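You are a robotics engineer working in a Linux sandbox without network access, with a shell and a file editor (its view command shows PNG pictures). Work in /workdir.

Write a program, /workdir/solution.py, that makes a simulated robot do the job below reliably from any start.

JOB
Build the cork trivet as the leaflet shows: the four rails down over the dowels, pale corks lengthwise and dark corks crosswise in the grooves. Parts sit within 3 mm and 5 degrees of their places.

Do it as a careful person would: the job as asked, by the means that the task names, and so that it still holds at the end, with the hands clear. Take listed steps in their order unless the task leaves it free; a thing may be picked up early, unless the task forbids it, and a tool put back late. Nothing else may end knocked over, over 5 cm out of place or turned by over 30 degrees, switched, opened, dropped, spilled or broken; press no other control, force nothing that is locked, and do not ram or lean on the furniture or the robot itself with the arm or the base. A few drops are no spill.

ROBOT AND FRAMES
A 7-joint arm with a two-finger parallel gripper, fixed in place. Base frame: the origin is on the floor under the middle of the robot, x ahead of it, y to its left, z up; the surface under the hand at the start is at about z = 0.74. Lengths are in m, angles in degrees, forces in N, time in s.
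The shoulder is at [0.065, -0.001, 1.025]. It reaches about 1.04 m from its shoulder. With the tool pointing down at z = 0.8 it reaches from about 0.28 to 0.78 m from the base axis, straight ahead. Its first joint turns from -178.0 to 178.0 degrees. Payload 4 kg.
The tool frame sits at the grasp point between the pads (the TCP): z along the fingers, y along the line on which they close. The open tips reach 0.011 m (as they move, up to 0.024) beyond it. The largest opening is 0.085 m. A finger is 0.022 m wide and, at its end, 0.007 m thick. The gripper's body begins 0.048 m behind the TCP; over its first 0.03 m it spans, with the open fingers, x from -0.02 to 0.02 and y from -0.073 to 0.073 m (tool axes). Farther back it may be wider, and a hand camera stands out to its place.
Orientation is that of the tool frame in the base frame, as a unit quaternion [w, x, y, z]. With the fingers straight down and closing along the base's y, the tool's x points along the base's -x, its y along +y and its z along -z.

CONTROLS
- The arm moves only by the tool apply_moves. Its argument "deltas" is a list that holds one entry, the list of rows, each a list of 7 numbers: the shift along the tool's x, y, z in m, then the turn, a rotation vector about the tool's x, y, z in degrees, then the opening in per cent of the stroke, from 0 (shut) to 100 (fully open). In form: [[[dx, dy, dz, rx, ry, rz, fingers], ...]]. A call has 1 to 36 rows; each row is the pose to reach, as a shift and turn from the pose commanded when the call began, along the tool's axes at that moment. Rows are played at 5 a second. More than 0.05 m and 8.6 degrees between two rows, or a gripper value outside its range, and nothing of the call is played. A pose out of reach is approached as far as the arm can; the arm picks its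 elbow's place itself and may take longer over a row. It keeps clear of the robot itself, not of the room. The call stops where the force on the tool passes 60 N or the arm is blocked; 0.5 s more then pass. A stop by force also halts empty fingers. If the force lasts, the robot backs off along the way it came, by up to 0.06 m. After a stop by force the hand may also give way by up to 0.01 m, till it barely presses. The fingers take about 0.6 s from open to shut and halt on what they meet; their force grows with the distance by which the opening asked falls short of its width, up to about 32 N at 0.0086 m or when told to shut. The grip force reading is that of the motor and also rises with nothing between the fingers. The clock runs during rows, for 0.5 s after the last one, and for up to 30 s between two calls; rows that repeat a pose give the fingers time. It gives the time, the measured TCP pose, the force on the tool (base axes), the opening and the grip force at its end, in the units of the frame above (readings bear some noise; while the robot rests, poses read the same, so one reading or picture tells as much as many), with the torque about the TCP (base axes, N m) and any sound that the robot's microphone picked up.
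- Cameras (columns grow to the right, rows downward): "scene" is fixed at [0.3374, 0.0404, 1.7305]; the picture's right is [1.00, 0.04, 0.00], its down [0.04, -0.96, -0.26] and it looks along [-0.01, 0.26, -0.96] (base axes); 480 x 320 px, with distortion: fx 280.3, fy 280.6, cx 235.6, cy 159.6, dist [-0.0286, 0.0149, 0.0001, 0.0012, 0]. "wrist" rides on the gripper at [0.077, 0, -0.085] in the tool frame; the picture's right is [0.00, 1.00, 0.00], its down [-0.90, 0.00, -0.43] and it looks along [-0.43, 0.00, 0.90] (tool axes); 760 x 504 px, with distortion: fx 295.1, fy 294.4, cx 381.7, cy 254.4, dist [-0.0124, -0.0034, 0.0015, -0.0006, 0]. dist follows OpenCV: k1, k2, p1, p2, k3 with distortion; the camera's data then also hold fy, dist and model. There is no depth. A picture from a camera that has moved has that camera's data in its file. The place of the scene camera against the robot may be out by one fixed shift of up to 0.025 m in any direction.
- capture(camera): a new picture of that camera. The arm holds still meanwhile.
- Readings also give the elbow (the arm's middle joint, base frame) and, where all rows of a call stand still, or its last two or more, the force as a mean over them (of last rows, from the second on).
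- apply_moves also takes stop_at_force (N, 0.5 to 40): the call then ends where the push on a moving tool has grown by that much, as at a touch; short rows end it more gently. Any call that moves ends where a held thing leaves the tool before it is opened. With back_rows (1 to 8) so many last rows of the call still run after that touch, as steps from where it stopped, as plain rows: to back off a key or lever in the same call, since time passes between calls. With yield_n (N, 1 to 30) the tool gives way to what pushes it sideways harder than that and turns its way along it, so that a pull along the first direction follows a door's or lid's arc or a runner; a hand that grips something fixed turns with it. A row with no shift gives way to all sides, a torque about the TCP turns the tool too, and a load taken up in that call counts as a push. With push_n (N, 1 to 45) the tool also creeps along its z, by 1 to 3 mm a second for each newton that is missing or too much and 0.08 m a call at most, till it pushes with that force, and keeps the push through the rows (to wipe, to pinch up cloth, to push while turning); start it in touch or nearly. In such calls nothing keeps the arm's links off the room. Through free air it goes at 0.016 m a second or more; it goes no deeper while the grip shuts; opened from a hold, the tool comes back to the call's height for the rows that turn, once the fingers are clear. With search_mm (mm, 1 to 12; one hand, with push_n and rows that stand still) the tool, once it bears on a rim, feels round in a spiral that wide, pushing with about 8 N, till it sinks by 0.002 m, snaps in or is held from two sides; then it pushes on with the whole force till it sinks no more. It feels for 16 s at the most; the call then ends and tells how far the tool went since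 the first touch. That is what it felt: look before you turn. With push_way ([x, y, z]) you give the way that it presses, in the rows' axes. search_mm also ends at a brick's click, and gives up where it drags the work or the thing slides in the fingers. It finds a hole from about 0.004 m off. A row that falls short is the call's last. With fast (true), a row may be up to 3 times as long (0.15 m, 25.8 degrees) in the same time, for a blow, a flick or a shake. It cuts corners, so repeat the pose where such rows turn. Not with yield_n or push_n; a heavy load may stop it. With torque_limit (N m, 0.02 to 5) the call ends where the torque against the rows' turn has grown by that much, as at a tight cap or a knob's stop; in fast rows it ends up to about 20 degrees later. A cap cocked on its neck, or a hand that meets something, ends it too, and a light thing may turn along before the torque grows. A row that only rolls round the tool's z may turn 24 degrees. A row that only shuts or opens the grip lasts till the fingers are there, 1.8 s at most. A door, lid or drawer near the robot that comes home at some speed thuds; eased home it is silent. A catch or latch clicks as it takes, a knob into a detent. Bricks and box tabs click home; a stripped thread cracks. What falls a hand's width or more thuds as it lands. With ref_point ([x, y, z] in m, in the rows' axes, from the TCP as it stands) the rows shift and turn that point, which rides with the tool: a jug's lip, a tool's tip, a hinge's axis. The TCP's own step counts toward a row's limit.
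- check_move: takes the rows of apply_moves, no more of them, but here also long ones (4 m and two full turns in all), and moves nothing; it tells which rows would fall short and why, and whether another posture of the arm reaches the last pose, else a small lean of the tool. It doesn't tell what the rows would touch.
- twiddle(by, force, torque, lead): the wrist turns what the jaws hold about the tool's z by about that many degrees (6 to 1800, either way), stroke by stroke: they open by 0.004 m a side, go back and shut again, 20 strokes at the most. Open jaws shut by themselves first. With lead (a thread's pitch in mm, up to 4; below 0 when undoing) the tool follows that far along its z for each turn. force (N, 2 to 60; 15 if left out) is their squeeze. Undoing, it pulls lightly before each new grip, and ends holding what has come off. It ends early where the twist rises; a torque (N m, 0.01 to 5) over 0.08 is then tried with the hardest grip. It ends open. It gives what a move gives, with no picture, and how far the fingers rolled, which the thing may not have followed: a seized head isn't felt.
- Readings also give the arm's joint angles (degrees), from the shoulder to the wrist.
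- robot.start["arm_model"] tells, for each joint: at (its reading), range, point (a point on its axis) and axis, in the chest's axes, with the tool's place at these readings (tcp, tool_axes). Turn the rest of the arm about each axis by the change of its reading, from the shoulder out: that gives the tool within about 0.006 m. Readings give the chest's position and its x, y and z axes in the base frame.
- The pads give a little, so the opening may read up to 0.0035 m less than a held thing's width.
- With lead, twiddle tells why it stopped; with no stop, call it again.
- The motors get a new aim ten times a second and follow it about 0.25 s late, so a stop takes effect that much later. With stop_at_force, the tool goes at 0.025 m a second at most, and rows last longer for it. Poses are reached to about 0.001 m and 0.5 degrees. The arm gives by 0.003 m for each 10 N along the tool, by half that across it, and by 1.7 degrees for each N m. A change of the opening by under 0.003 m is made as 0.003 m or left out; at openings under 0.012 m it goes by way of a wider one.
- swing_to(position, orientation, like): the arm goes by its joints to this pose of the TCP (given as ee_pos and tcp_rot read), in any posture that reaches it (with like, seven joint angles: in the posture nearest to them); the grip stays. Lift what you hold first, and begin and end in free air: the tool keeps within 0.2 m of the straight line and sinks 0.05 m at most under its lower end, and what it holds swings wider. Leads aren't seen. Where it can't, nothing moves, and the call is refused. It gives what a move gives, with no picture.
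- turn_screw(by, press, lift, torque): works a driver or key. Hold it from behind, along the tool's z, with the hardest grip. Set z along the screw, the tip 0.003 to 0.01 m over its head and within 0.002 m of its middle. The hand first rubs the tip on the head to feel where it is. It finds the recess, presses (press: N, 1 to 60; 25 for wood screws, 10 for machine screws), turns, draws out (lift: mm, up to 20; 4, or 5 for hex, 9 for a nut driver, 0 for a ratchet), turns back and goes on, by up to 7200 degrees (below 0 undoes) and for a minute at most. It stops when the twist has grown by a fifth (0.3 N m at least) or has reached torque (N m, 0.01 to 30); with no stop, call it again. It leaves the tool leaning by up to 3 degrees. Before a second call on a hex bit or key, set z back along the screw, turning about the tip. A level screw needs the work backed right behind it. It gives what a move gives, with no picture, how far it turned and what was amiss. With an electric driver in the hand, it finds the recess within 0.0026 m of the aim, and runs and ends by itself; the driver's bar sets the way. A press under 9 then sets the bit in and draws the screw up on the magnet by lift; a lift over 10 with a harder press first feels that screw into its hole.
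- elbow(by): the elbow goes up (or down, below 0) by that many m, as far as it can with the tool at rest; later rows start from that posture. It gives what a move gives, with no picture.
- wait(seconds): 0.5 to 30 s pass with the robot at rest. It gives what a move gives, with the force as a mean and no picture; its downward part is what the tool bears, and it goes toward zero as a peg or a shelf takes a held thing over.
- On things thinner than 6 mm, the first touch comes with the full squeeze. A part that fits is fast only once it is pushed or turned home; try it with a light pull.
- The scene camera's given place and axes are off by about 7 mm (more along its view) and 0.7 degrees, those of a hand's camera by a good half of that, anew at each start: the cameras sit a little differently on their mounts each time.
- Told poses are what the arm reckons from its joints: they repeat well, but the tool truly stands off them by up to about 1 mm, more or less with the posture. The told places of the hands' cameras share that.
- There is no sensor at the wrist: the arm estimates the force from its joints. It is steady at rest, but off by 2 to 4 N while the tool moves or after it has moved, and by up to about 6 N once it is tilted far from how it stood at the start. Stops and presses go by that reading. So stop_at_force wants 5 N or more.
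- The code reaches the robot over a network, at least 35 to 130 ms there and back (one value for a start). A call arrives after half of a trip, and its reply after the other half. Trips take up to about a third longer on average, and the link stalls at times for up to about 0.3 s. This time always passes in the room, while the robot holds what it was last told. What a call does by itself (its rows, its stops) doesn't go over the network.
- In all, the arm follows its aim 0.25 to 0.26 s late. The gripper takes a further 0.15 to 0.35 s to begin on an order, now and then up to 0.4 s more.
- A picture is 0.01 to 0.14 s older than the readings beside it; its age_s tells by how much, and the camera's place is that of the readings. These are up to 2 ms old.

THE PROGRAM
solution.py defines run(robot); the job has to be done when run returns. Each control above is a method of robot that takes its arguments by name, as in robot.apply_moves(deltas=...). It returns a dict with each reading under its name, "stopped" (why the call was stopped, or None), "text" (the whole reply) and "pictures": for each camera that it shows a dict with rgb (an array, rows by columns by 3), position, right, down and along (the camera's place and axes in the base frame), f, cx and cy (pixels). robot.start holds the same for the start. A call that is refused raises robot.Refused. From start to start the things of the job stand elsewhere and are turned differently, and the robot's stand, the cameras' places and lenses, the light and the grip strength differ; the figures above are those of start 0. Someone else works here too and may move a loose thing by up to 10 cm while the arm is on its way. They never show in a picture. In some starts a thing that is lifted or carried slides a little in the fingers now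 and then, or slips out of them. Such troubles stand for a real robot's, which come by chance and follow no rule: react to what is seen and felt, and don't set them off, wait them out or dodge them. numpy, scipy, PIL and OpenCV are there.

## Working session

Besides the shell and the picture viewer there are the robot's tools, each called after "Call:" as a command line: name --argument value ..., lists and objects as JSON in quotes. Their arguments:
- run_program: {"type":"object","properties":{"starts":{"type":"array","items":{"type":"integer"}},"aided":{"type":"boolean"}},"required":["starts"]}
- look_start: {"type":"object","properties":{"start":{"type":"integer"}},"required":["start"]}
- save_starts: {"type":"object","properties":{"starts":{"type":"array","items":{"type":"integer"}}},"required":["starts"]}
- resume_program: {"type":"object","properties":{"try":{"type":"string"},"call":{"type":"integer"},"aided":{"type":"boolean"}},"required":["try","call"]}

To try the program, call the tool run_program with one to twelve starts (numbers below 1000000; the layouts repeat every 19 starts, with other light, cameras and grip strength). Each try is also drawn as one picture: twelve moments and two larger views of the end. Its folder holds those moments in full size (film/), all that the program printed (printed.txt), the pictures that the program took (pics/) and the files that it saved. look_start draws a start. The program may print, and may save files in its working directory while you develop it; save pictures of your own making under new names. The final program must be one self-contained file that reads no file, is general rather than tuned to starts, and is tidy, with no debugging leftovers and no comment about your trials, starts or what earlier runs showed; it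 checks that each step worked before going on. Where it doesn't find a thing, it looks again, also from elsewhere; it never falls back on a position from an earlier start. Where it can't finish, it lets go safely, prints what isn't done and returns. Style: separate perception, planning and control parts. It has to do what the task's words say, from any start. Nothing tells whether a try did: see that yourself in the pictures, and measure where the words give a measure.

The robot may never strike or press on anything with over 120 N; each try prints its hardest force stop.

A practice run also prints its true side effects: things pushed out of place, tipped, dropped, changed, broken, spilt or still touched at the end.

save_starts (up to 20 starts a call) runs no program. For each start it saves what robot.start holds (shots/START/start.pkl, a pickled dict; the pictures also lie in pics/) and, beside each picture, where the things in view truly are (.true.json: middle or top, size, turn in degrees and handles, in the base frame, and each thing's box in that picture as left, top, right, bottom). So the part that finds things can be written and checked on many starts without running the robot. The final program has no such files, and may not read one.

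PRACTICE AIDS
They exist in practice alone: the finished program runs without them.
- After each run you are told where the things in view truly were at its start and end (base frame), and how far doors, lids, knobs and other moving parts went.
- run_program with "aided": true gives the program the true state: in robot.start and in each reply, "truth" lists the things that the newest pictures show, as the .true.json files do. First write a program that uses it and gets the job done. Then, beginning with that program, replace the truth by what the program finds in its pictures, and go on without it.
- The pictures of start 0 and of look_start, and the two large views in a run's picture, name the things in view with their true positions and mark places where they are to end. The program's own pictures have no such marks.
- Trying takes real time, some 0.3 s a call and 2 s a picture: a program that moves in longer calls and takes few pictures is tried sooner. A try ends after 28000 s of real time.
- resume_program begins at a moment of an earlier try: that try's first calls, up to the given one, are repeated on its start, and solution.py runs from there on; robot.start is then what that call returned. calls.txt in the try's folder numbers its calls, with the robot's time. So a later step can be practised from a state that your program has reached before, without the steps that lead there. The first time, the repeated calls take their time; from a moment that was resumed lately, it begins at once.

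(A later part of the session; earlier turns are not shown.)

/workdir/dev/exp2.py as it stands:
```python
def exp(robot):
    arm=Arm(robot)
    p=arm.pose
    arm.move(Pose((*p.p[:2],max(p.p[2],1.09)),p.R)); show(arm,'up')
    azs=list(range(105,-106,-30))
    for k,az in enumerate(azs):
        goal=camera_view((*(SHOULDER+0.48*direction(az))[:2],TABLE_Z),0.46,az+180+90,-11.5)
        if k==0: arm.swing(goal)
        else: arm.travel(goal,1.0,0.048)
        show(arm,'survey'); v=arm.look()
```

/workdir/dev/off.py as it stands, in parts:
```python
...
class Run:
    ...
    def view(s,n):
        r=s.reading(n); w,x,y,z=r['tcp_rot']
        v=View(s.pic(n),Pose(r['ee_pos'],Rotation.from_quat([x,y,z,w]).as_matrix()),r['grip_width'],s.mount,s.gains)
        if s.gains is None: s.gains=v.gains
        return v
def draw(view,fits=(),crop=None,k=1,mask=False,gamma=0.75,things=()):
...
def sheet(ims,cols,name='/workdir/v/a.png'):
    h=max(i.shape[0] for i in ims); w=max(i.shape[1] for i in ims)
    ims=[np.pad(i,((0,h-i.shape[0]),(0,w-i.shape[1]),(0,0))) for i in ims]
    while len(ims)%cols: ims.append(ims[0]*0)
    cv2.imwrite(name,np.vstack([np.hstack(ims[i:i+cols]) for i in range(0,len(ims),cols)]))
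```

Call:
run_program --starts '[0,1,2,3,4,5,6,7,8,9]' --aided true

```text
start 0: the program crashed; ended at 0 s after 0 calls; force stops 0; side effects: none; picture: runs/006_start0/film.png
truly, at the start (base frame, m): trivet board middle [0.347, 0.417, 0.752], turned -45.0 degrees; pale trivet cork middle [-0.012, 0.553, 0.756], turned 60.0 degrees; pale trivet cork middle [0.014, 0.604, 0.756], turned 63.0 degrees; pale trivet cork middle [0.04, 0.655, 0.756], turned 66.0 degrees; pale trivet cork middle [0.064, 0.514, 0.756], turned 60.0 degrees; pale trivet cork middle [0.09, 0.565, 0.756], turned 63.0 degrees; pale trivet cork middle [0.115, 0.616, 0.756], turned 66.0 degrees; dark trivet cork middle [0.42, 0.136, 0.756], turned 148.0 degrees; dark trivet cork middle [0.469, 0.109, 0.756], turned 151.0 degrees; dark trivet cork middle [0.519, 0.081, 0.756], turned 154.0 degrees; dark trivet cork middle [0.461, 0.211, 0.756], turned 148.0 degrees; dark trivet cork middle [0.511, 0.183, 0.756], turned 151.0 degrees; dark trivet cork middle [0.56, 0.155, 0.756], turned 154.0 degrees; long frame rail middle [0.231, 0.279, 0.748], turned -33.0 degrees; long frame rail middle [0.256, 0.355, 0.748], turned -42.0 degrees; short frame rail middle [0.307, 0.585, 0.748], turned 62.0 degrees
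truly, at the end (base frame, m): trivet board middle [0.347, 0.417, 0.752], turned -45.0 degrees; pale trivet cork middle [-0.012, 0.553, 0.756], turned 60.0 degrees; pale trivet cork middle [0.014, 0.604, 0.756], turned 63.0 degrees; pale trivet cork middle [0.04, 0.655, 0.756], turned 66.0 degrees; pale trivet cork middle [0.064, 0.514, 0.756], turned 60.0 degrees; pale trivet cork middle [0.09, 0.565, 0.756], turned 63.0 degrees; pale trivet cork middle [0.115, 0.616, 0.756], turned 66.0 degrees; dark trivet cork middle [0.42, 0.136, 0.756], turned 148.0 degrees; dark trivet cork middle [0.469, 0.109, 0.756], turned 151.0 degrees; dark trivet cork middle [0.519, 0.081, 0.756], turned 154.0 degrees; dark trivet cork middle [0.461, 0.211, 0.756], turned 148.0 degrees; dark trivet cork middle [0.511, 0.183, 0.756], turned 151.0 degrees; dark trivet cork middle [0.56, 0.155, 0.756], turned 154.0 degrees; long frame rail middle [0.231, 0.279, 0.748], turned -33.0 degrees; long frame rail middle [0.256, 0.355, 0.748], turned -42.0 degrees; short frame rail middle [0.307, 0.585, 0.748], turned 62.0 degrees
Traceback (most recent call last):
KeyError: 'run'

start 1: the program crashed; ended at 0 s after 0 calls; force stops 0; side effects: none; picture: runs/006_start1/film.png
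truly, at the start (base frame, m): trivet board middle [0.341, 0.436, 0.752], turned -35.0 degrees; pale trivet cork middle [0.094, 0.651, 0.756], turned 68.0 degrees; pale trivet cork middle [0.112, 0.705, 0.756], turned 71.0 degrees; pale trivet cork middle [0.13, 0.759, 0.756], turned 74.0 degrees; pale trivet cork middle [0.174, 0.624, 0.756], turned 68.0 degrees; pale trivet cork middle [0.193, 0.678, 0.756], turned 71.0 degrees; pale trivet cork middle [0.211, 0.732, 0.756], turned 74.0 degrees; dark trivet cork middle [0.573, 0.262, 0.756], turned 140.0 degrees; dark trivet cork middle [0.619, 0.227, 0.756], turned 143.0 degrees; dark trivet cork middle [0.664, 0.193, 0.756], turned 146.0 degrees; dark trivet cork middle [0.625, 0.329, 0.756], turned 140.0 degrees; dark trivet cork middle [0.67, 0.295, 0.756], turned 143.0 degrees; dark trivet cork middle [0.716, 0.26, 0.756], turned 146.0 degrees; long frame rail middle [0.232, 0.334, 0.748], turned -49.0 degrees; long frame rail middle [0.482, 0.345, 0.748], turned 60.0 degrees; short frame rail middle [0.412, 0.626, 0.748], turned -33.0 degrees
truly, at the end (base frame, m): trivet board middle [0.341, 0.436, 0.752], turned -35.0 degrees; pale trivet cork middle [0.094, 0.651, 0.756], turned 68.0 degrees; pale trivet cork middle [0.112, 0.705, 0.756], turned 71.0 degrees; pale trivet cork middle [0.13, 0.759, 0.756], turned 74.0 degrees; pale trivet cork middle [0.174, 0.624, 0.756], turned 68.0 degrees; pale trivet cork middle [0.193, 0.678, 0.756], turned 71.0 degrees; pale trivet cork middle [0.211, 0.732, 0.756], turned 74.0 degrees; dark trivet cork middle [0.573, 0.262, 0.756], turned 140.0 degrees; dark trivet cork middle [0.619, 0.227, 0.756], turned 143.0 degrees; dark trivet cork middle [0.664,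 0.193, 0.756], turned 146.0 degrees; dark trivet cork middle [0.625, 0.329, 0.756], turned 140.0 degrees; dark trivet cork middle [0.67, 0.295, 0.756], turned 143.0 degrees; dark trivet cork middle [0.716, 0.26, 0.756], turned 146.0 degrees; long frame rail middle [0.232, 0.334, 0.748], turned -49.0 degrees; long frame rail middle [0.482, 0.345, 0.748], turned 60.0 degrees; short frame rail middle [0.412, 0.626, 0.748], turned -33.0 degrees
Traceback (most recent call last):
KeyError: 'run'

start 2: the program crashed; ended at 0 s after 0 calls; force stops 0; side effects: none; picture: runs/006_start2/film.png
truly, at the start (base frame, m): trivet board middle [0.424, -0.135, 0.752], turned -81.0 degrees; pale trivet cork middle [0.373, 0.208, 0.756], turned 7.0 degrees; pale trivet cork middle [0.429, 0.218, 0.756], turned 10.0 degrees; pale trivet cork middle [0.486, 0.228, 0.756], turned 13.0 degrees; pale trivet cork middle [0.388, 0.125, 0.756], turned 7.0 degrees; pale trivet cork middle [0.444, 0.134, 0.756], turned 10.0 degrees; pale trivet cork middle [0.5, 0.144, 0.756], turned 13.0 degrees; dark trivet cork middle [0.373, -0.445, 0.756], turned 97.0 degrees; dark trivet cork middle [0.382, -0.501, 0.756], turned 100.0 degrees; dark trivet cork middle [0.392, -0.557, 0.756], turned 103.0 degrees; dark trivet cork middle [0.456, -0.431, 0.756], turned 97.0 degrees; dark trivet cork middle [0.466, -0.487, 0.756], turned 100.0 degrees; dark trivet cork middle [0.476, -0.543, 0.756], turned 103.0 degrees; long frame rail middle [0.278, -0.245, 0.748], turned 76.0 degrees; long frame rail middle [0.244, 0.038, 0.748], turned 103.0 degrees; short frame rail middle [0.462, 0.002, 0.748], turned -1.0 degrees
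truly, at the end (base frame, m): trivet board middle [0.424, -0.135, 0.752], turned -81.0 degrees; pale trivet cork middle [0.373, 0.208, 0.756], turned 7.0 degrees; pale trivet cork middle [0.429, 0.218, 0.756], turned 10.0 degrees; pale trivet cork middle [0.486, 0.228, 0.756], turned 13.0 degrees; pale trivet cork middle [0.388, 0.125, 0.756], turned 7.0 degrees; pale trivet cork middle [0.444, 0.134, 0.756], turned 10.0 degrees; pale trivet cork middle [0.5, 0.144, 0.756], turned 13.0 degrees; dark trivet cork middle [0.373, -0.445, 0.756], turned 97.0 degrees; dark trivet cork middle [0.382, -0.501, 0.756], turned 100.0 degrees; dark trivet cork middle [0.392, -0.557, 0.756], turned 103.0 degrees; dark trivet cork middle [0.456, -0.431, 0.756], turned 97.0 degrees; dark trivet cork middle [0.466, -0.487, 0.756], turned 100.0 degrees; dark trivet cork middle [0.476, -0.543, 0.756], turned 103.0 degrees; long frame rail middle [0.278, -0.245, 0.748], turned 76.0 degrees; long frame rail middle [0.244, 0.038, 0.748], turned 103.0 degrees; short frame rail middle [0.462, 0.002, 0.748], turned -1.0 degrees
Traceback (most recent call last):
KeyError: 'run'

start 3: the program crashed; ended at 0 s after 0 calls; force stops 0; side effects: none; picture: runs/006_start3/film.png
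truly, at the start (base frame, m): trivet board middle [0.431, -0.015, 0.752], turned -97.0 degrees; pale trivet cork middle [0.368, 0.338, 0.756], turned -6.0 degrees; pale trivet cork middle [0.425, 0.335, 0.756], turned -3.0 degrees; pale trivet cork middle [0.482, 0.332, 0.756], turned 0.0 degrees; pale trivet cork middle [0.364, 0.253, 0.756], turned -6.0 degrees; pale trivet cork middle [0.421, 0.25, 0.756], turned -3.0 degrees; pale trivet cork middle [0.478, 0.247, 0.756], turned 0.0 degrees; dark trivet cork middle [0.373, -0.269, 0.756], turned 60.0 degrees; dark trivet cork middle [0.347, -0.319, 0.756], turned 63.0 degrees; dark trivet cork middle [0.321, -0.37, 0.756], turned 66.0 degrees; dark trivet cork middle [0.449, -0.308, 0.756], turned 60.0 degrees; dark trivet cork middle [0.423, -0.358, 0.756], turned 63.0 degrees; dark trivet cork middle [0.397, -0.409, 0.756], turned 66.0 degrees; long frame rail middle [0.243, -0.006, 0.748], turned -80.0 degrees; long frame rail middle [0.305, 0.013, 0.748], turned -84.0 degrees; short frame rail middle [0.441, 0.135, 0.748], turned 6.0 degrees
truly, at the end (base frame, m): trivet board middle [0.431, -0.015, 0.752], turned -97.0 degrees; pale trivet cork middle [0.368, 0.338, 0.756], turned -6.0 degrees; pale trivet cork middle [0.425, 0.335, 0.756], turned -3.0 degrees; pale trivet cork middle [0.482, 0.332, 0.756], turned 0.0 degrees; pale trivet cork middle [0.364, 0.253, 0.756], turned -6.0 degrees; pale trivet cork middle [0.421, 0.25, 0.756], turned -3.0 degrees; pale trivet cork middle [0.478, 0.247, 0.756], turned 0.0 degrees; dark trivet cork middle [0.373, -0.269, 0.756], turned 60.0 degrees; dark trivet cork middle [0.347, -0.319, 0.756], turned 63.0 degrees; dark trivet cork middle [0.321, -0.37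, 0.756], turned 66.0 degrees; dark trivet cork middle [0.449, -0.308, 0.756], turned 60.0 degrees; dark trivet cork middle [0.423, -0.358, 0.756], turned 63.0 degrees; dark trivet cork middle [0.397, -0.409, 0.756], turned 66.0 degrees; long frame rail middle [0.243, -0.006, 0.748], turned -80.0 degrees; long frame rail middle [0.305, 0.013, 0.748], turned -84.0 degrees; short frame rail middle [0.441, 0.135, 0.748], turned 6.0 degrees
Traceback (most recent call last):
KeyError: 'run'

start 4: the program crashed; ended at 0 s after 0 calls; force stops 0; side effects: none; picture: runs/006_start4/film.png
truly, at the start (base frame, m): trivet board middle [0.372, 0.356, 0.752], turned 38.0 degrees; pale trivet cork middle [0.083, 0.561, 0.756], turned 36.0 degrees; pale trivet cork middle [0.128, 0.597, 0.756], turned 39.0 degrees; pale trivet cork middle [0.172, 0.633, 0.756], turned 42.0 degrees; pale trivet cork middle [0.137, 0.495, 0.756], turned 36.0 degrees; pale trivet cork middle [0.181, 0.531, 0.756], turned 39.0 degrees; pale trivet cork middle [0.226, 0.566, 0.756], turned 42.0 degrees; dark trivet cork middle [0.503, 0.047, 0.756], turned 130.0 degrees; dark trivet cork middle [0.542, 0.005, 0.756], turned 133.0 degrees; dark trivet cork middle [0.581, -0.036, 0.756], turned 136.0 degrees; dark trivet cork middle [0.566, 0.105, 0.756], turned 130.0 degrees; dark trivet cork middle [0.604, 0.063, 0.756], turned 133.0 degrees; dark trivet cork middle [0.643, 0.021, 0.756], turned 136.0 degrees; long frame rail middle [0.251, 0.281, 0.748], turned -49.0 degrees; long frame rail middle [0.607, 0.275, 0.748], turned 101.0 degrees; short frame rail middle [0.306, 0.497, 0.748], turned 39.0 degrees
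truly, at the end (base frame, m): trivet board middle [0.372, 0.356, 0.752], turned 38.0 degrees; pale trivet cork middle [0.083, 0.561, 0.756], turned 36.0 degrees; pale trivet cork middle [0.128, 0.597, 0.756], turned 39.0 degrees; pale trivet cork middle [0.172, 0.633, 0.756], turned 42.0 degrees; pale trivet cork middle [0.137, 0.495, 0.756], turned 36.0 degrees; pale trivet cork middle [0.181, 0.531, 0.756], turned 39.0 degrees; pale trivet cork middle [0.226, 0.566, 0.756], turned 42.0 degrees; dark trivet cork middle [0.503, 0.047, 0.756], turned 130.0 degrees; dark trivet cork middle [0.542, 0.005, 0.756], turned 133.0 degrees; dark trivet cork middle [0.581, -0.036, 0.756], turned 136.0 degrees; dark trivet cork middle [0.566, 0.105, 0.756], turned 130.0 degrees; dark trivet cork middle [0.604, 0.063, 0.756], turned 133.0 degrees; dark trivet cork middle [0.643, 0.021, 0.756], turned 136.0 degrees; long frame rail middle [0.251, 0.281, 0.748], turned -49.0 degrees; long frame rail middle [0.607, 0.275, 0.748], turned 101.0 degrees; short frame rail middle [0.306, 0.497, 0.748], turned 39.0 degrees
Traceback (most recent call last):
KeyError: 'run'

start 5: the program crashed; ended at 0 s after 0 calls; force stops 0; side effects: none; picture: runs/006_start5/film.png
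truly, at the start (base frame, m): trivet board middle [0.427, 0.325, 0.752], turned 43.0 degrees; pale trivet cork middle [0.068, 0.53, 0.756], turned 54.0 degrees; pale trivet cork middle [0.099, 0.578, 0.756], turned 57.0 degrees; pale trivet cork middle [0.13, 0.626, 0.756], turned 60.0 degrees; pale trivet cork middle [0.14, 0.484, 0.756], turned 54.0 degrees; pale trivet cork middle [0.171, 0.532, 0.756], turned 57.0 degrees; pale trivet cork middle [0.202, 0.58, 0.756], turned 60.0 degrees; dark trivet cork middle [0.562, 0.161, 0.756], turned 128.0 degrees; dark trivet cork middle [0.599, 0.118, 0.756], turned 131.0 degrees; dark trivet cork middle [0.637, 0.075, 0.756], turned 134.0 degrees; dark trivet cork middle [0.626, 0.217, 0.756], turned 128.0 degrees; dark trivet cork middle [0.664, 0.174, 0.756], turned 131.0 degrees; dark trivet cork middle [0.701, 0.13, 0.756], turned 134.0 degrees; long frame rail middle [0.302, 0.434, 0.748], turned -167.0 degrees; long frame rail middle [0.393, 0.116, 0.748], turned 129.0 degrees; short frame rail middle [0.25, 0.691, 0.748], turned 134.0 degrees
truly, at the end (base frame, m): trivet board middle [0.427, 0.325, 0.752], turned 43.0 degrees; pale trivet cork middle [0.068, 0.53, 0.756], turned 54.0 degrees; pale trivet cork middle [0.099, 0.578, 0.756], turned 57.0 degrees; pale trivet cork middle [0.13, 0.626, 0.756], turned 60.0 degrees; pale trivet cork middle [0.14, 0.484, 0.756], turned 54.0 degrees; pale trivet cork middle [0.171, 0.532, 0.756], turned 57.0 degrees; pale trivet cork middle [0.202, 0.58, 0.756], turned 60.0 degrees; dark trivet cork middle [0.562, 0.161, 0.756], turned 128.0 degrees; dark trivet cork middle [0.599, 0.118, 0.756], turned 131.0 degrees; dark trivet cork middle [0.637, 0.075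, 0.756], turned 134.0 degrees; dark trivet cork middle [0.626, 0.217, 0.756], turned 128.0 degrees; dark trivet cork middle [0.664, 0.174, 0.756], turned 131.0 degrees; dark trivet cork middle [0.701, 0.13, 0.756], turned 134.0 degrees; long frame rail middle [0.302, 0.434, 0.748], turned -167.0 degrees; long frame rail middle [0.393, 0.116, 0.748], turned 129.0 degrees; short frame rail middle [0.25, 0.691, 0.748], turned 134.0 degrees
Traceback (most recent call last):
KeyError: 'run'

start 6: the program crashed; ended at 0 s after 0 calls; force stops 0; side effects: none; picture: runs/006_start6/film.png
truly, at the start (base frame, m): trivet board middle [0.486, 0.044, 0.752], turned -98.0 degrees; pale trivet cork middle [0.475, 0.44, 0.756], turned -10.0 degrees; pale trivet cork middle [0.532, 0.433, 0.756], turned -7.0 degrees; pale trivet cork middle [0.589, 0.426, 0.756], turned -4.0 degrees; pale trivet cork middle [0.465, 0.356, 0.756], turned -10.0 degrees; pale trivet cork middle [0.522, 0.349, 0.756], turned -7.0 degrees; pale trivet cork middle [0.578, 0.342, 0.756], turned -4.0 degrees; dark trivet cork middle [0.437, -0.223, 0.756], turned 92.0 degrees; dark trivet cork middle [0.442, -0.28, 0.756], turned 95.0 degrees; dark trivet cork middle [0.446, -0.337, 0.756], turned 98.0 degrees; dark trivet cork middle [0.522, -0.216, 0.756], turned 92.0 degrees; dark trivet cork middle [0.526, -0.273, 0.756], turned 95.0 degrees; dark trivet cork middle [0.531, -0.33, 0.756], turned 98.0 degrees; long frame rail middle [0.301, -0.009, 0.748], turned 89.0 degrees; long frame rail middle [0.34, 0.072, 0.748], turned -92.0 degrees; short frame rail middle [0.457, 0.219, 0.748], turned -21.0 degrees
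truly, at the end (base frame, m): trivet board middle [0.486, 0.044, 0.752], turned -98.0 degrees; pale trivet cork middle [0.475, 0.44, 0.756], turned -10.0 degrees; pale trivet cork middle [0.532, 0.433, 0.756], turned -7.0 degrees; pale trivet cork middle [0.589, 0.426, 0.756], turned -4.0 degrees; pale trivet cork middle [0.465, 0.356, 0.756], turned -10.0 degrees; pale trivet cork middle [0.522, 0.349, 0.756], turned -7.0 degrees; pale trivet cork middle [0.578, 0.342, 0.756], turned -4.0 degrees; dark trivet cork middle [0.437, -0.223, 0.756], turned 92.0 degrees; dark trivet cork middle [0.442, -0.28, 0.756], turned 95.0 degrees; dark trivet cork middle [0.446, -0.337, 0.756], turned 98.0 degrees; dark trivet cork middle [0.522, -0.216, 0.756], turned 92.0 degrees; dark trivet cork middle [0.526, -0.273, 0.756], turned 95.0 degrees; dark trivet cork middle [0.531, -0.33, 0.756], turned 98.0 degrees; long frame rail middle [0.301, -0.009, 0.748], turned 89.0 degrees; long frame rail middle [0.34, 0.072, 0.748], turned -92.0 degrees; short frame rail middle [0.457, 0.219, 0.748], turned -21.0 degrees
Traceback (most recent call last):
KeyError: 'run'

start 7: the program crashed; ended at 0 s after 0 calls; force stops 0; side effects: none; picture: runs/006_start7/film.png
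truly, at the start (base frame, m): trivet board middle [0.458, 0.046, 0.752], turned 3.0 degrees; pale trivet cork middle [0.316, 0.391, 0.756], turned -25.0 degrees; pale trivet cork middle [0.368, 0.369, 0.756], turned -22.0 degrees; pale trivet cork middle [0.421, 0.348, 0.756], turned -19.0 degrees; pale trivet cork middle [0.283, 0.312, 0.756], turned -25.0 degrees; pale trivet cork middle [0.336, 0.291, 0.756], turned -22.0 degrees; pale trivet cork middle [0.389, 0.269, 0.756], turned -19.0 degrees; dark trivet cork middle [0.287, -0.273, 0.756], turned 88.0 degrees; dark trivet cork middle [0.287, -0.33, 0.756], turned 91.0 degrees; dark trivet cork middle [0.288, -0.387, 0.756], turned 94.0 degrees; dark trivet cork middle [0.372, -0.272, 0.756], turned 88.0 degrees; dark trivet cork middle [0.372, -0.329, 0.756], turned 91.0 degrees; dark trivet cork middle [0.373, -0.386, 0.756], turned 94.0 degrees; long frame rail middle [0.27, -0.021, 0.748], turned -88.0 degrees; long frame rail middle [0.316, -0.056, 0.748], turned -85.0 degrees; short frame rail middle [0.453, 0.169, 0.748], turned -5.0 degrees
truly, at the end (base frame, m): trivet board middle [0.458, 0.046, 0.752], turned 3.0 degrees; pale trivet cork middle [0.316, 0.391, 0.756], turned -25.0 degrees; pale trivet cork middle [0.368, 0.369, 0.756], turned -22.0 degrees; pale trivet cork middle [0.421, 0.348, 0.756], turned -19.0 degrees; pale trivet cork middle [0.283, 0.312, 0.756], turned -25.0 degrees; pale trivet cork middle [0.336, 0.291, 0.756], turned -22.0 degrees; pale trivet cork middle [0.389, 0.269, 0.756], turned -19.0 degrees; dark trivet cork middle [0.287, -0.273, 0.756], turned 88.0 degrees; dark trivet cork middle [0.287, -0.33, 0.756], turned 91.0 degrees; dark trivet cork middle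 [0.288, -0.387, 0.756], turned 94.0 degrees; dark trivet cork middle [0.372, -0.272, 0.756], turned 88.0 degrees; dark trivet cork middle [0.372, -0.329, 0.756], turned 91.0 degrees; dark trivet cork middle [0.373, -0.386, 0.756], turned 94.0 degrees; long frame rail middle [0.27, -0.021, 0.748], turned -88.0 degrees; long frame rail middle [0.316, -0.056, 0.748], turned -85.0 degrees; short frame rail middle [0.453, 0.169, 0.748], turned -5.0 degrees
Traceback (most recent call last):
KeyError: 'run'

start 8: the program crashed; ended at 0 s after 0 calls; force stops 0; side effects: none; picture: runs/006_start8/film.png
truly, at the start (base frame, m): trivet board middle [0.425, 0.433, 0.752], turned -132.0 degrees; pale trivet cork middle [0.138, 0.685, 0.756], turned 22.0 degrees; pale trivet cork middle [0.19, 0.709, 0.756], turned 25.0 degrees; pale trivet cork middle [0.242, 0.733, 0.756], turned 28.0 degrees; pale trivet cork middle [0.173, 0.608, 0.756], turned 22.0 degrees; pale trivet cork middle [0.225, 0.632, 0.756], turned 25.0 degrees; pale trivet cork middle [0.277, 0.655, 0.756], turned 28.0 degrees; dark trivet cork middle [0.534, 0.151, 0.756], turned 110.0 degrees; dark trivet cork middle [0.557, 0.099, 0.756], turned 113.0 degrees; dark trivet cork middle [0.579, 0.046, 0.756], turned 116.0 degrees; dark trivet cork middle [0.612, 0.185, 0.756], turned 110.0 degrees; dark trivet cork middle [0.635, 0.132, 0.756], turned 113.0 degrees; dark trivet cork middle [0.657, 0.08, 0.756], turned 116.0 degrees; long frame rail middle [0.078, 0.518, 0.748], turned 118.0 degrees; long frame rail middle [0.359, 0.228, 0.748], turned -20.0 degrees; short frame rail middle [0.331, 0.549, 0.748], turned -124.0 degrees
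truly, at the end (base frame, m): trivet board middle [0.425, 0.433, 0.752], turned -132.0 degrees; pale trivet cork middle [0.138, 0.685, 0.756], turned 22.0 degrees; pale trivet cork middle [0.19, 0.709, 0.756], turned 25.0 degrees; pale trivet cork middle [0.242, 0.733, 0.756], turned 28.0 degrees; pale trivet cork middle [0.173, 0.608, 0.756], turned 22.0 degrees; pale trivet cork middle [0.225, 0.632, 0.756], turned 25.0 degrees; pale trivet cork middle [0.277, 0.655, 0.756], turned 28.0 degrees; dark trivet cork middle [0.534, 0.151, 0.756], turned 110.0 degrees; dark trivet cork middle [0.557, 0.099, 0.756], turned 113.0 degrees; dark trivet cork middle [0.579, 0.046, 0.756], turned 116.0 degrees; dark trivet cork middle [0.612, 0.185, 0.756], turned 110.0 degrees; dark trivet cork middle [0.635, 0.132, 0.756], turned 113.0 degrees; dark trivet cork middle [0.657, 0.08, 0.756], turned 116.0 degrees; long frame rail middle [0.078, 0.518, 0.748], turned 118.0 degrees; long frame rail middle [0.359, 0.228, 0.748], turned -20.0 degrees; short frame rail middle [0.331, 0.549, 0.748], turned -124.0 degrees
Traceback (most recent call last):
KeyError: 'run'

start 9: the program crashed; ended at 0 s after 0 calls; force stops 0; side effects: none; picture: runs/006_start9/film.png
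truly, at the start (base frame, m): trivet board middle [0.423, 0.019, 0.752], turned 95.0 degrees; pale trivet cork middle [0.406, 0.372, 0.756], turned 7.0 degrees; pale trivet cork middle [0.462, 0.382, 0.756], turned 10.0 degrees; pale trivet cork middle [0.518, 0.392, 0.756], turned 13.0 degrees; pale trivet cork middle [0.421, 0.288, 0.756], turned 7.0 degrees; pale trivet cork middle [0.477, 0.299, 0.756], turned 10.0 degrees; pale trivet cork middle [0.533, 0.309, 0.756], turned 13.0 degrees; dark trivet cork middle [0.419, -0.198, 0.756], turned 79.0 degrees; dark trivet cork middle [0.411, -0.255, 0.756], turned 82.0 degrees; dark trivet cork middle [0.403, -0.311, 0.756], turned 85.0 degrees; dark trivet cork middle [0.503, -0.21, 0.756], turned 79.0 degrees; dark trivet cork middle [0.495, -0.267, 0.756], turned 82.0 degrees; dark trivet cork middle [0.487, -0.323, 0.756], turned 85.0 degrees; long frame rail middle [0.285, 0.029, 0.748], turned -105.0 degrees; long frame rail middle [0.315, 0.294, 0.748], turned -97.0 degrees; short frame rail middle [0.589, 0.132, 0.748], turned -65.0 degrees
truly, at the end (base frame, m): trivet board middle [0.423, 0.019, 0.752], turned 95.0 degrees; pale trivet cork middle [0.406, 0.372, 0.756], turned 7.0 degrees; pale trivet cork middle [0.462, 0.382, 0.756], turned 10.0 degrees; pale trivet cork middle [0.518, 0.392, 0.756], turned 13.0 degrees; pale trivet cork middle [0.421, 0.288, 0.756], turned 7.0 degrees; pale trivet cork middle [0.477, 0.299, 0.756], turned 10.0 degrees; pale trivet cork middle [0.533, 0.309, 0.756], turned 13.0 degrees; dark trivet cork middle [0.419, -0.198, 0.756], turned 79.0 degrees; dark trivet cork middle [0.411, -0.255, 0.756], turned 82.0 degrees; dark trivet cork middle [0.403, -0.311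, 0.756], turned 85.0 degrees; dark trivet cork middle [0.503, -0.21, 0.756], turned 79.0 degrees; dark trivet cork middle [0.495, -0.267, 0.756], turned 82.0 degrees; dark trivet cork middle [0.487, -0.323, 0.756], turned 85.0 degrees; long frame rail middle [0.285, 0.029, 0.748], turned -105.0 degrees; long frame rail middle [0.315, 0.294, 0.748], turned -97.0 degrees; short frame rail middle [0.589, 0.132, 0.748], turned -65.0 degrees
Traceback (most recent call last):
KeyError: 'run'
```

```bash
cd /workdir && rm -rf runs/006_* && sed -i '1i def run(robot):\n    robot=Recorder(robot)\n    try: exp(robot)\n    finally: robot.save()' dev/exp2.py && cat src/*.py dev/hooks.py dev/exp2.py > solution.py && python -c "import runpy;print('run' in runpy.run_path('solution.py'))"
```

```text
True
```

Call:
run_program --starts '[2]' --aided true

```text
start 2: the program ran to its end; ended at 30 s after 17 calls; force stops 0; side effects: none; picture: runs/007_start2/film.png
truly, at the start (base frame, m): trivet board middle [0.424, -0.135, 0.752], turned -81.0 degrees; pale trivet cork middle [0.373, 0.208, 0.756], turned 7.0 degrees; pale trivet cork middle [0.429, 0.218, 0.756], turned 10.0 degrees; pale trivet cork middle [0.486, 0.228, 0.756], turned 13.0 degrees; pale trivet cork middle [0.388, 0.125, 0.756], turned 7.0 degrees; pale trivet cork middle [0.444, 0.134, 0.756], turned 10.0 degrees; pale trivet cork middle [0.5, 0.144, 0.756], turned 13.0 degrees; dark trivet cork middle [0.373, -0.445, 0.756], turned 97.0 degrees; dark trivet cork middle [0.382, -0.501, 0.756], turned 100.0 degrees; dark trivet cork middle [0.392, -0.557, 0.756], turned 103.0 degrees; dark trivet cork middle [0.456, -0.431, 0.756], turned 97.0 degrees; dark trivet cork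 middle [0.466, -0.487, 0.756], turned 100.0 degrees; dark trivet cork middle [0.476, -0.543, 0.756], turned 103.0 degrees; long frame rail middle [0.278, -0.245, 0.748], turned 76.0 degrees; long frame rail middle [0.244, 0.038, 0.748], turned 103.0 degrees; short frame rail middle [0.462, 0.002, 0.748], turned -1.0 degrees
truly, at the end (base frame, m): trivet board middle [0.424, -0.135, 0.752], turned -81.0 degrees; pale trivet cork middle [0.373, 0.208, 0.756], turned 7.0 degrees; pale trivet cork middle [0.429, 0.218, 0.756], turned 10.0 degrees; pale trivet cork middle [0.486, 0.228, 0.756], turned 13.0 degrees; pale trivet cork middle [0.388, 0.125, 0.756], turned 7.0 degrees; pale trivet cork middle [0.444, 0.134, 0.756], turned 10.0 degrees; pale trivet cork middle [0.5, 0.144, 0.756], turned 13.0 degrees; dark trivet cork middle [0.373, -0.445, 0.756], turned 97.0 degrees; dark trivet cork middle [0.382, -0.501, 0.756], turned 100.0 degrees; dark trivet cork middle [0.392, -0.557, 0.756], turned 103.0 degrees; dark trivet cork middle [0.456, -0.431, 0.756], turned 97.0 degrees; dark trivet cork middle [0.466, -0.487, 0.756], turned 100.0 degrees; dark trivet cork middle [0.476, -0.543, 0.756], turned 103.0 degrees; long frame rail middle [0.278, -0.245, 0.748], turned 76.0 degrees; long frame rail middle [0.244, 0.038, 0.748], turned 103.0 degrees; short frame rail middle [0.462, 0.002, 0.748], turned -1.0 degrees
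[1] up 1.2 [0.4579, -0.0434, 1.0898] [48.4, 32.5, 93.4, 86.4, -32.5, 94.7, -137.6] F [1.0, -0.8, 0.6] g 0.0853 0.1
[2] survey 14.0 [-0.0078, 0.4789, 1.1013] [87.4, 25.8, -5.9, 64.3, -8.8, 92.6, 101.8] F [1.1, -0.4, 0.5] g 0.0853 0.1
[4] survey 16.2 [0.2415, 0.4486, 1.1014] [62.5, 25.3, 3.3, 64.8, -12.8, 93.0, 105.5] F [0.8, 2.2, 1.6] g 0.0853 0.0
[6] survey 18.5 [0.4405, 0.2981, 1.1022] [38.6, 25.2, 13.5, 65.1, -16.6, 93.7, 108.4] F [1.7, -0.3, 3.2] g 0.0853 0.2
[8] survey 20.6 [0.5382, 0.0678, 1.1026] [15.4, 25.8, 25.6, 65.5, -21.5, 95.2, 112.1] F [0.8, 2.8, 2.6] g 0.0853 0.0
[10] survey 22.9 [0.5078, -0.1806, 1.1013] [-10.1, 27.0, 34.1, 65.6, -25.3, 96.5, 115.0] F [1.6, 1.9, 1.0] g 0.0853 0.0
[12] survey 25.2 [0.3571, -0.3809, 1.1023] [-34.7, 28.5, 44.4, 65.9, -29.5, 98.2, 118.5] F [1.5, 0.2, 2.9] g 0.0853 0.0
[14] survey 27.6 [0.1284, -0.4788, 1.1007] [-60.7, 30.6, 53.3, 66.1, -33.9, 100.3, 121.6] F [2.7, 0.9, 2.9] g 0.0853 0.1
[16] survey 29.9 [-0.1209, -0.4486, 1.1006] [-88.5, 32.5, 59.8, 66.0, -37.5, 102.4, 124.9] F [2.4, 0.8, 2.5] g 0.0853 0.1
```

```bash
cd /workdir && sed -i "s/show(arm,'survey'); //; s/; show(arm,'up')//" dev/exp2.py && cat src/*.py dev/hooks.py dev/exp2.py > solution.py && cat > dev/t2.py <<'E'
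exec(open('/workdir/dev/off.py').read())
R=Run('007_start2')
R.view(R.caps[3]); g=R.gains
sheet([cv2.resize(draw(R.view(n),mask=True),None,fx=.66,fy=.66,interpolation=cv2.INTER_AREA) for n in R.caps],3)
E
python dev/t2.py
```

```text
(no output)
```

View /workdir/v/a.png

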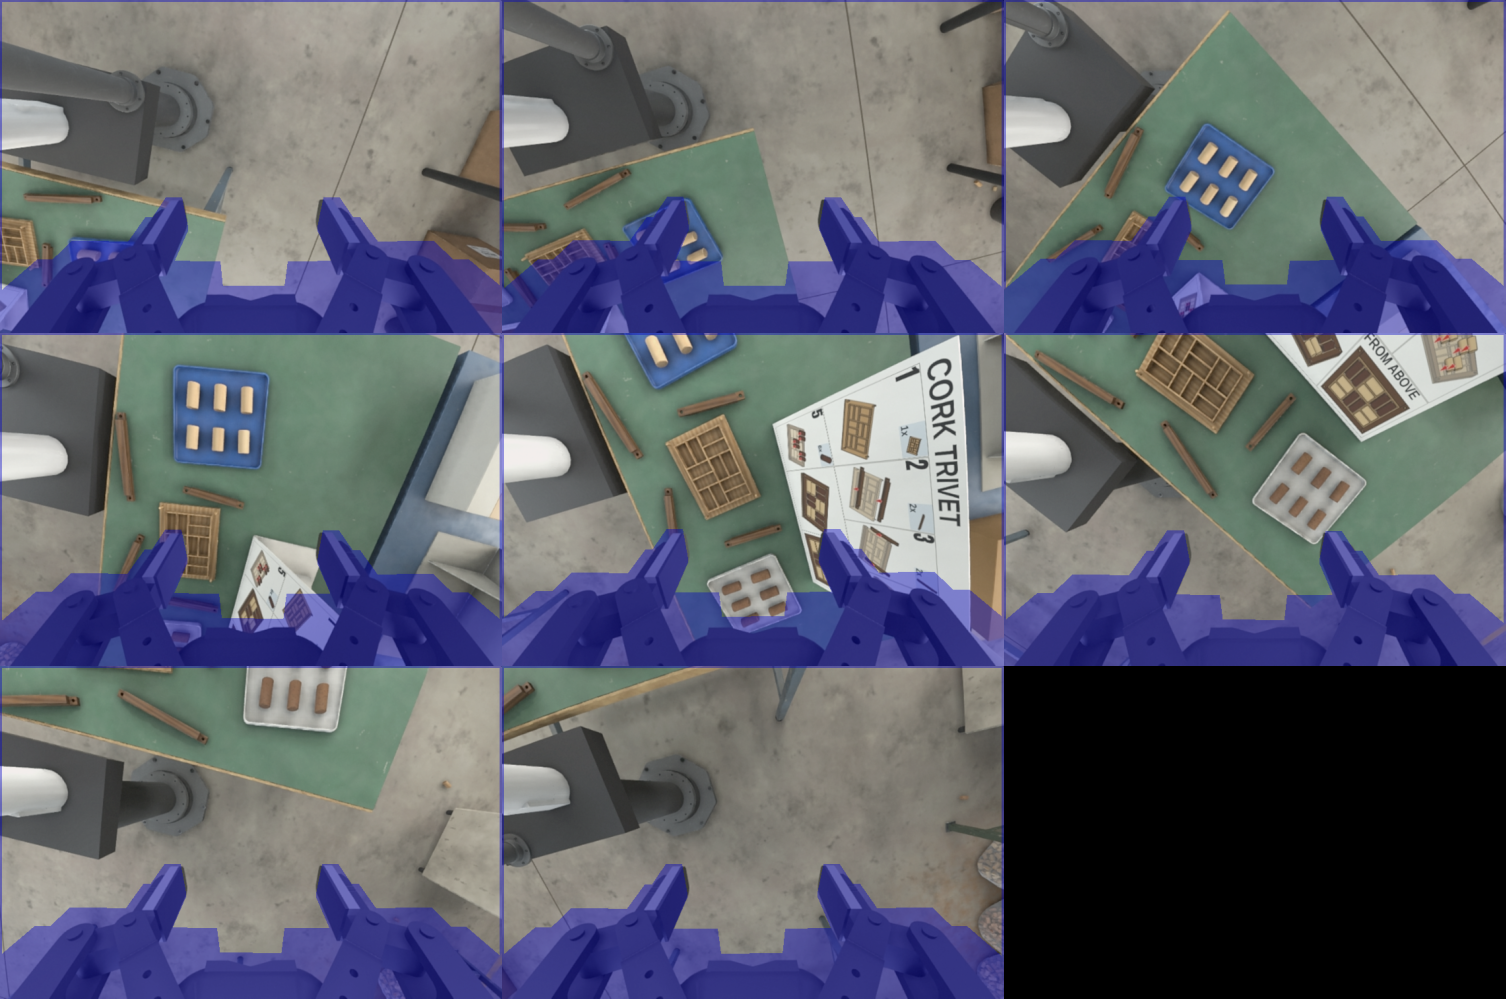

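Call:
run_program --starts '[1,5,9,13,18]' --aided true

```text
start 1: the program ran to its end; ended at 23 s after 17 calls; force stops 0; side effects: none; picture: runs/008_start1/film.png
truly, at the start (base frame, m): trivet board middle [0.341, 0.436, 0.752], turned -35.0 degrees; pale trivet cork middle [0.094, 0.651, 0.756], turned 68.0 degrees; pale trivet cork middle [0.112, 0.705, 0.756], turned 71.0 degrees; pale trivet cork middle [0.13, 0.759, 0.756], turned 74.0 degrees; pale trivet cork middle [0.174, 0.624, 0.756], turned 68.0 degrees; pale trivet cork middle [0.193, 0.678, 0.756], turned 71.0 degrees; pale trivet cork middle [0.211, 0.732, 0.756], turned 74.0 degrees; dark trivet cork middle [0.573, 0.262, 0.756], turned 140.0 degrees; dark trivet cork middle [0.619, 0.227, 0.756], turned 143.0 degrees; dark trivet cork middle [0.664, 0.193, 0.756], turned 146.0 degrees; dark trivet cork middle [0.625, 0.329, 0.756], turned 140.0 degrees; dark trivet cork middle [0.67, 0.295, 0.756], turned 143.0 degrees; dark trivet cork middle [0.716, 0.26, 0.756], turned 146.0 degrees; long frame rail middle [0.232, 0.334, 0.748], turned -49.0 degrees; long frame rail middle [0.482, 0.345, 0.748], turned 60.0 degrees; short frame rail middle [0.412, 0.626, 0.748], turned -33.0 degrees
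truly, at the end (base frame, m): trivet board middle [0.341, 0.436, 0.752], turned -35.0 degrees; pale trivet cork middle [0.094, 0.651, 0.756], turned 68.0 degrees; pale trivet cork middle [0.112, 0.705, 0.756], turned 71.0 degrees; pale trivet cork middle [0.13, 0.759, 0.756], turned 74.0 degrees; pale trivet cork middle [0.174, 0.624, 0.756], turned 68.0 degrees; pale trivet cork middle [0.193, 0.678, 0.756], turned 71.0 degrees; pale trivet cork middle [0.211, 0.732, 0.756], turned 74.0 degrees; dark trivet cork middle [0.573, 0.262, 0.756], turned 140.0 degrees; dark trivet cork middle [0.619, 0.227, 0.756], turned 143.0 degrees; dark trivet cork middle [0.664, 0.193, 0.756], turned 146.0 degrees; dark trivet cork middle [0.625, 0.329, 0.756], turned 140.0 degrees; dark trivet cork middle [0.67, 0.295, 0.756], turned 143.0 degrees; dark trivet cork middle [0.716, 0.26, 0.756], turned 146.0 degrees; long frame rail middle [0.232, 0.334, 0.748], turned -49.0 degrees; long frame rail middle [0.482, 0.345, 0.748], turned 60.0 degrees; short frame rail middle [0.412, 0.626, 0.748], turned -33.0 degrees

start 5: the program ran to its end; ended at 21 s after 17 calls; force stops 0; side effects: none; picture: runs/008_start5/film.png
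truly, at the start (base frame, m): trivet board middle [0.427, 0.325, 0.752], turned 43.0 degrees; pale trivet cork middle [0.068, 0.53, 0.756], turned 54.0 degrees; pale trivet cork middle [0.099, 0.578, 0.756], turned 57.0 degrees; pale trivet cork middle [0.13, 0.626, 0.756], turned 60.0 degrees; pale trivet cork middle [0.14, 0.484, 0.756], turned 54.0 degrees; pale trivet cork middle [0.171, 0.532, 0.756], turned 57.0 degrees; pale trivet cork middle [0.202, 0.58, 0.756], turned 60.0 degrees; dark trivet cork middle [0.562, 0.161, 0.756], turned 128.0 degrees; dark trivet cork middle [0.599, 0.118, 0.756], turned 131.0 degrees; dark trivet cork middle [0.637, 0.075, 0.756], turned 134.0 degrees; dark trivet cork middle [0.626, 0.217, 0.756], turned 128.0 degrees; dark trivet cork middle [0.664, 0.174, 0.756], turned 131.0 degrees; dark trivet cork middle [0.701, 0.13, 0.756], turned 134.0 degrees; long frame rail middle [0.302, 0.434, 0.748], turned -167.0 degrees; long frame rail middle [0.393, 0.116, 0.748], turned 129.0 degrees; short frame rail middle [0.25, 0.691, 0.748], turned 134.0 degrees
truly, at the end (base frame, m): trivet board middle [0.427, 0.325, 0.752], turned 43.0 degrees; pale trivet cork middle [0.068, 0.53, 0.756], turned 54.0 degrees; pale trivet cork middle [0.099, 0.578, 0.756], turned 57.0 degrees; pale trivet cork middle [0.13, 0.626, 0.756], turned 60.0 degrees; pale trivet cork middle [0.14, 0.484, 0.756], turned 54.0 degrees; pale trivet cork middle [0.171, 0.532, 0.756], turned 57.0 degrees; pale trivet cork middle [0.202, 0.58, 0.756], turned 60.0 degrees; dark trivet cork middle [0.562, 0.161, 0.756], turned 128.0 degrees; dark trivet cork middle [0.599, 0.118, 0.756], turned 131.0 degrees; dark trivet cork middle [0.637, 0.075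, 0.756], turned 134.0 degrees; dark trivet cork middle [0.626, 0.217, 0.756], turned 128.0 degrees; dark trivet cork middle [0.664, 0.174, 0.756], turned 131.0 degrees; dark trivet cork middle [0.701, 0.13, 0.756], turned 134.0 degrees; long frame rail middle [0.302, 0.434, 0.748], turned -167.0 degrees; long frame rail middle [0.393, 0.116, 0.748], turned 129.0 degrees; short frame rail middle [0.25, 0.691, 0.748], turned 134.0 degrees

start 9: the program ran to its end; ended at 32 s after 17 calls; force stops 0; side effects: none; picture: runs/008_start9/film.png
truly, at the start (base frame, m): trivet board middle [0.423, 0.019, 0.752], turned 95.0 degrees; pale trivet cork middle [0.406, 0.372, 0.756], turned 7.0 degrees; pale trivet cork middle [0.462, 0.382, 0.756], turned 10.0 degrees; pale trivet cork middle [0.518, 0.392, 0.756], turned 13.0 degrees; pale trivet cork middle [0.421, 0.288, 0.756], turned 7.0 degrees; pale trivet cork middle [0.477, 0.299, 0.756], turned 10.0 degrees; pale trivet cork middle [0.533, 0.309, 0.756], turned 13.0 degrees; dark trivet cork middle [0.419, -0.198, 0.756], turned 79.0 degrees; dark trivet cork middle [0.411, -0.255, 0.756], turned 82.0 degrees; dark trivet cork middle [0.403, -0.311, 0.756], turned 85.0 degrees; dark trivet cork middle [0.503, -0.21, 0.756], turned 79.0 degrees; dark trivet cork middle [0.495, -0.267, 0.756], turned 82.0 degrees; dark trivet cork middle [0.487, -0.323, 0.756], turned 85.0 degrees; long frame rail middle [0.285, 0.029, 0.748], turned -105.0 degrees; long frame rail middle [0.315, 0.294, 0.748], turned -97.0 degrees; short frame rail middle [0.589, 0.132, 0.748], turned -65.0 degrees
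truly, at the end (base frame, m): trivet board middle [0.423, 0.019, 0.752], turned 95.0 degrees; pale trivet cork middle [0.406, 0.372, 0.756], turned 7.0 degrees; pale trivet cork middle [0.462, 0.382, 0.756], turned 10.0 degrees; pale trivet cork middle [0.518, 0.392, 0.756], turned 13.0 degrees; pale trivet cork middle [0.421, 0.288, 0.756], turned 7.0 degrees; pale trivet cork middle [0.477, 0.299, 0.756], turned 10.0 degrees; pale trivet cork middle [0.533, 0.309, 0.756], turned 13.0 degrees; dark trivet cork middle [0.419, -0.198, 0.756], turned 79.0 degrees; dark trivet cork middle [0.411, -0.255, 0.756], turned 82.0 degrees; dark trivet cork middle [0.403, -0.311, 0.756], turned 85.0 degrees; dark trivet cork middle [0.503, -0.21, 0.756], turned 79.0 degrees; dark trivet cork middle [0.495, -0.267, 0.756], turned 82.0 degrees; dark trivet cork middle [0.487, -0.323, 0.756], turned 85.0 degrees; long frame rail middle [0.285, 0.029, 0.748], turned -105.0 degrees; long frame rail middle [0.315, 0.294, 0.748], turned -97.0 degrees; short frame rail middle [0.589, 0.132, 0.748], turned -65.0 degrees

start 13: the program ran to its end; ended at 30 s after 17 calls; force stops 0; side effects: none; picture: runs/008_start13/film.png
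truly, at the start (base frame, m): trivet board middle [0.496, -0.037, 0.752], turned -94.0 degrees; pale trivet cork middle [0.454, 0.385, 0.756], turned -20.0 degrees; pale trivet cork middle [0.508, 0.368, 0.756], turned -17.0 degrees; pale trivet cork middle [0.563, 0.351, 0.756], turned -14.0 degrees; pale trivet cork middle [0.429, 0.304, 0.756], turned -20.0 degrees; pale trivet cork middle [0.483, 0.287, 0.756], turned -17.0 degrees; pale trivet cork middle [0.537, 0.269, 0.756], turned -14.0 degrees; dark trivet cork middle [0.555, -0.271, 0.756], turned 72.0 degrees; dark trivet cork middle [0.541, -0.327, 0.756], turned 75.0 degrees; dark trivet cork middle [0.526, -0.382, 0.756], turned 78.0 degrees; dark trivet cork middle [0.637, -0.293, 0.756], turned 72.0 degrees; dark trivet cork middle [0.623, -0.348, 0.756], turned 75.0 degrees; dark trivet cork middle [0.609, -0.403, 0.756], turned 78.0 degrees; long frame rail middle [0.297, 0.157, 0.748], turned -94.0 degrees; long frame rail middle [0.338, -0.102, 0.748], turned -78.0 degrees; short frame rail middle [0.549, 0.139, 0.748], turned 155.0 degrees
truly, at the end (base frame, m): trivet board middle [0.496, -0.037, 0.752], turned -94.0 degrees; pale trivet cork middle [0.454, 0.385, 0.756], turned -20.0 degrees; pale trivet cork middle [0.508, 0.368, 0.756], turned -17.0 degrees; pale trivet cork middle [0.563, 0.351, 0.756], turned -14.0 degrees; pale trivet cork middle [0.429, 0.304, 0.756], turned -20.0 degrees; pale trivet cork middle [0.483, 0.287, 0.756], turned -17.0 degrees; pale trivet cork middle [0.537, 0.269, 0.756], turned -14.0 degrees; dark trivet cork middle [0.555, -0.271, 0.756], turned 72.0 degrees; dark trivet cork middle [0.541, -0.327, 0.756], turned 75.0 degrees; dark trivet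 cork middle [0.526, -0.382, 0.756], turned 78.0 degrees; dark trivet cork middle [0.637, -0.293, 0.756], turned 72.0 degrees; dark trivet cork middle [0.623, -0.348, 0.756], turned 75.0 degrees; dark trivet cork middle [0.609, -0.403, 0.756], turned 78.0 degrees; long frame rail middle [0.297, 0.157, 0.748], turned -94.0 degrees; long frame rail middle [0.338, -0.102, 0.748], turned -78.0 degrees; short frame rail middle [0.549, 0.139, 0.748], turned 155.0 degrees

start 18: the program ran to its end; ended at 20 s after 17 calls; force stops 0; side effects: none; picture: runs/008_start18/film.png
truly, at the start (base frame, m): trivet board middle [0.445, 0.441, 0.752], turned -45.0 degrees; pale trivet cork middle [0.091, 0.578, 0.756], turned 54.0 degrees; pale trivet cork middle [0.122, 0.626, 0.756], turned 57.0 degrees; pale trivet cork middle [0.153, 0.674, 0.756], turned 60.0 degrees; pale trivet cork middle [0.162, 0.532, 0.756], turned 54.0 degrees; pale trivet cork middle [0.193, 0.579, 0.756], turned 57.0 degrees; pale trivet cork middle [0.224, 0.627, 0.756], turned 60.0 degrees; dark trivet cork middle [0.677, 0.269, 0.756], turned 135.0 degrees; dark trivet cork middle [0.719, 0.231, 0.756], turned 138.0 degrees; dark trivet cork middle [0.762, 0.193, 0.756], turned 141.0 degrees; dark trivet cork middle [0.734, 0.333, 0.756], turned 135.0 degrees; dark trivet cork middle [0.776, 0.294, 0.756], turned 138.0 degrees; dark trivet cork middle [0.819, 0.256, 0.756], turned 141.0 degrees; long frame rail middle [0.328, 0.366, 0.748], turned 148.0 degrees; long frame rail middle [0.578, 0.147, 0.748], turned 164.0 degrees; short frame rail middle [0.377, 0.56, 0.748], turned 48.0 degrees
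truly, at the end (base frame, m): trivet board middle [0.445, 0.441, 0.752], turned -45.0 degrees; pale trivet cork middle [0.091, 0.578, 0.756], turned 54.0 degrees; pale trivet cork middle [0.122, 0.626, 0.756], turned 57.0 degrees; pale trivet cork middle [0.153, 0.674, 0.756], turned 60.0 degrees; pale trivet cork middle [0.162, 0.532, 0.756], turned 54.0 degrees; pale trivet cork middle [0.193, 0.579, 0.756], turned 57.0 degrees; pale trivet cork middle [0.224, 0.627, 0.756], turned 60.0 degrees; dark trivet cork middle [0.677, 0.269, 0.756], turned 135.0 degrees; dark trivet cork middle [0.719, 0.231, 0.756], turned 138.0 degrees; dark trivet cork middle [0.762, 0.193, 0.756], turned 141.0 degrees; dark trivet cork middle [0.734, 0.333, 0.756], turned 135.0 degrees; dark trivet cork middle [0.776, 0.294, 0.756], turned 138.0 degrees; dark trivet cork middle [0.819, 0.256, 0.756], turned 141.0 degrees; long frame rail middle [0.328, 0.366, 0.748], turned 148.0 degrees; long frame rail middle [0.578, 0.147, 0.748], turned 164.0 degrees; short frame rail middle [0.377, 0.56, 0.748], turned 48.0 degrees
```

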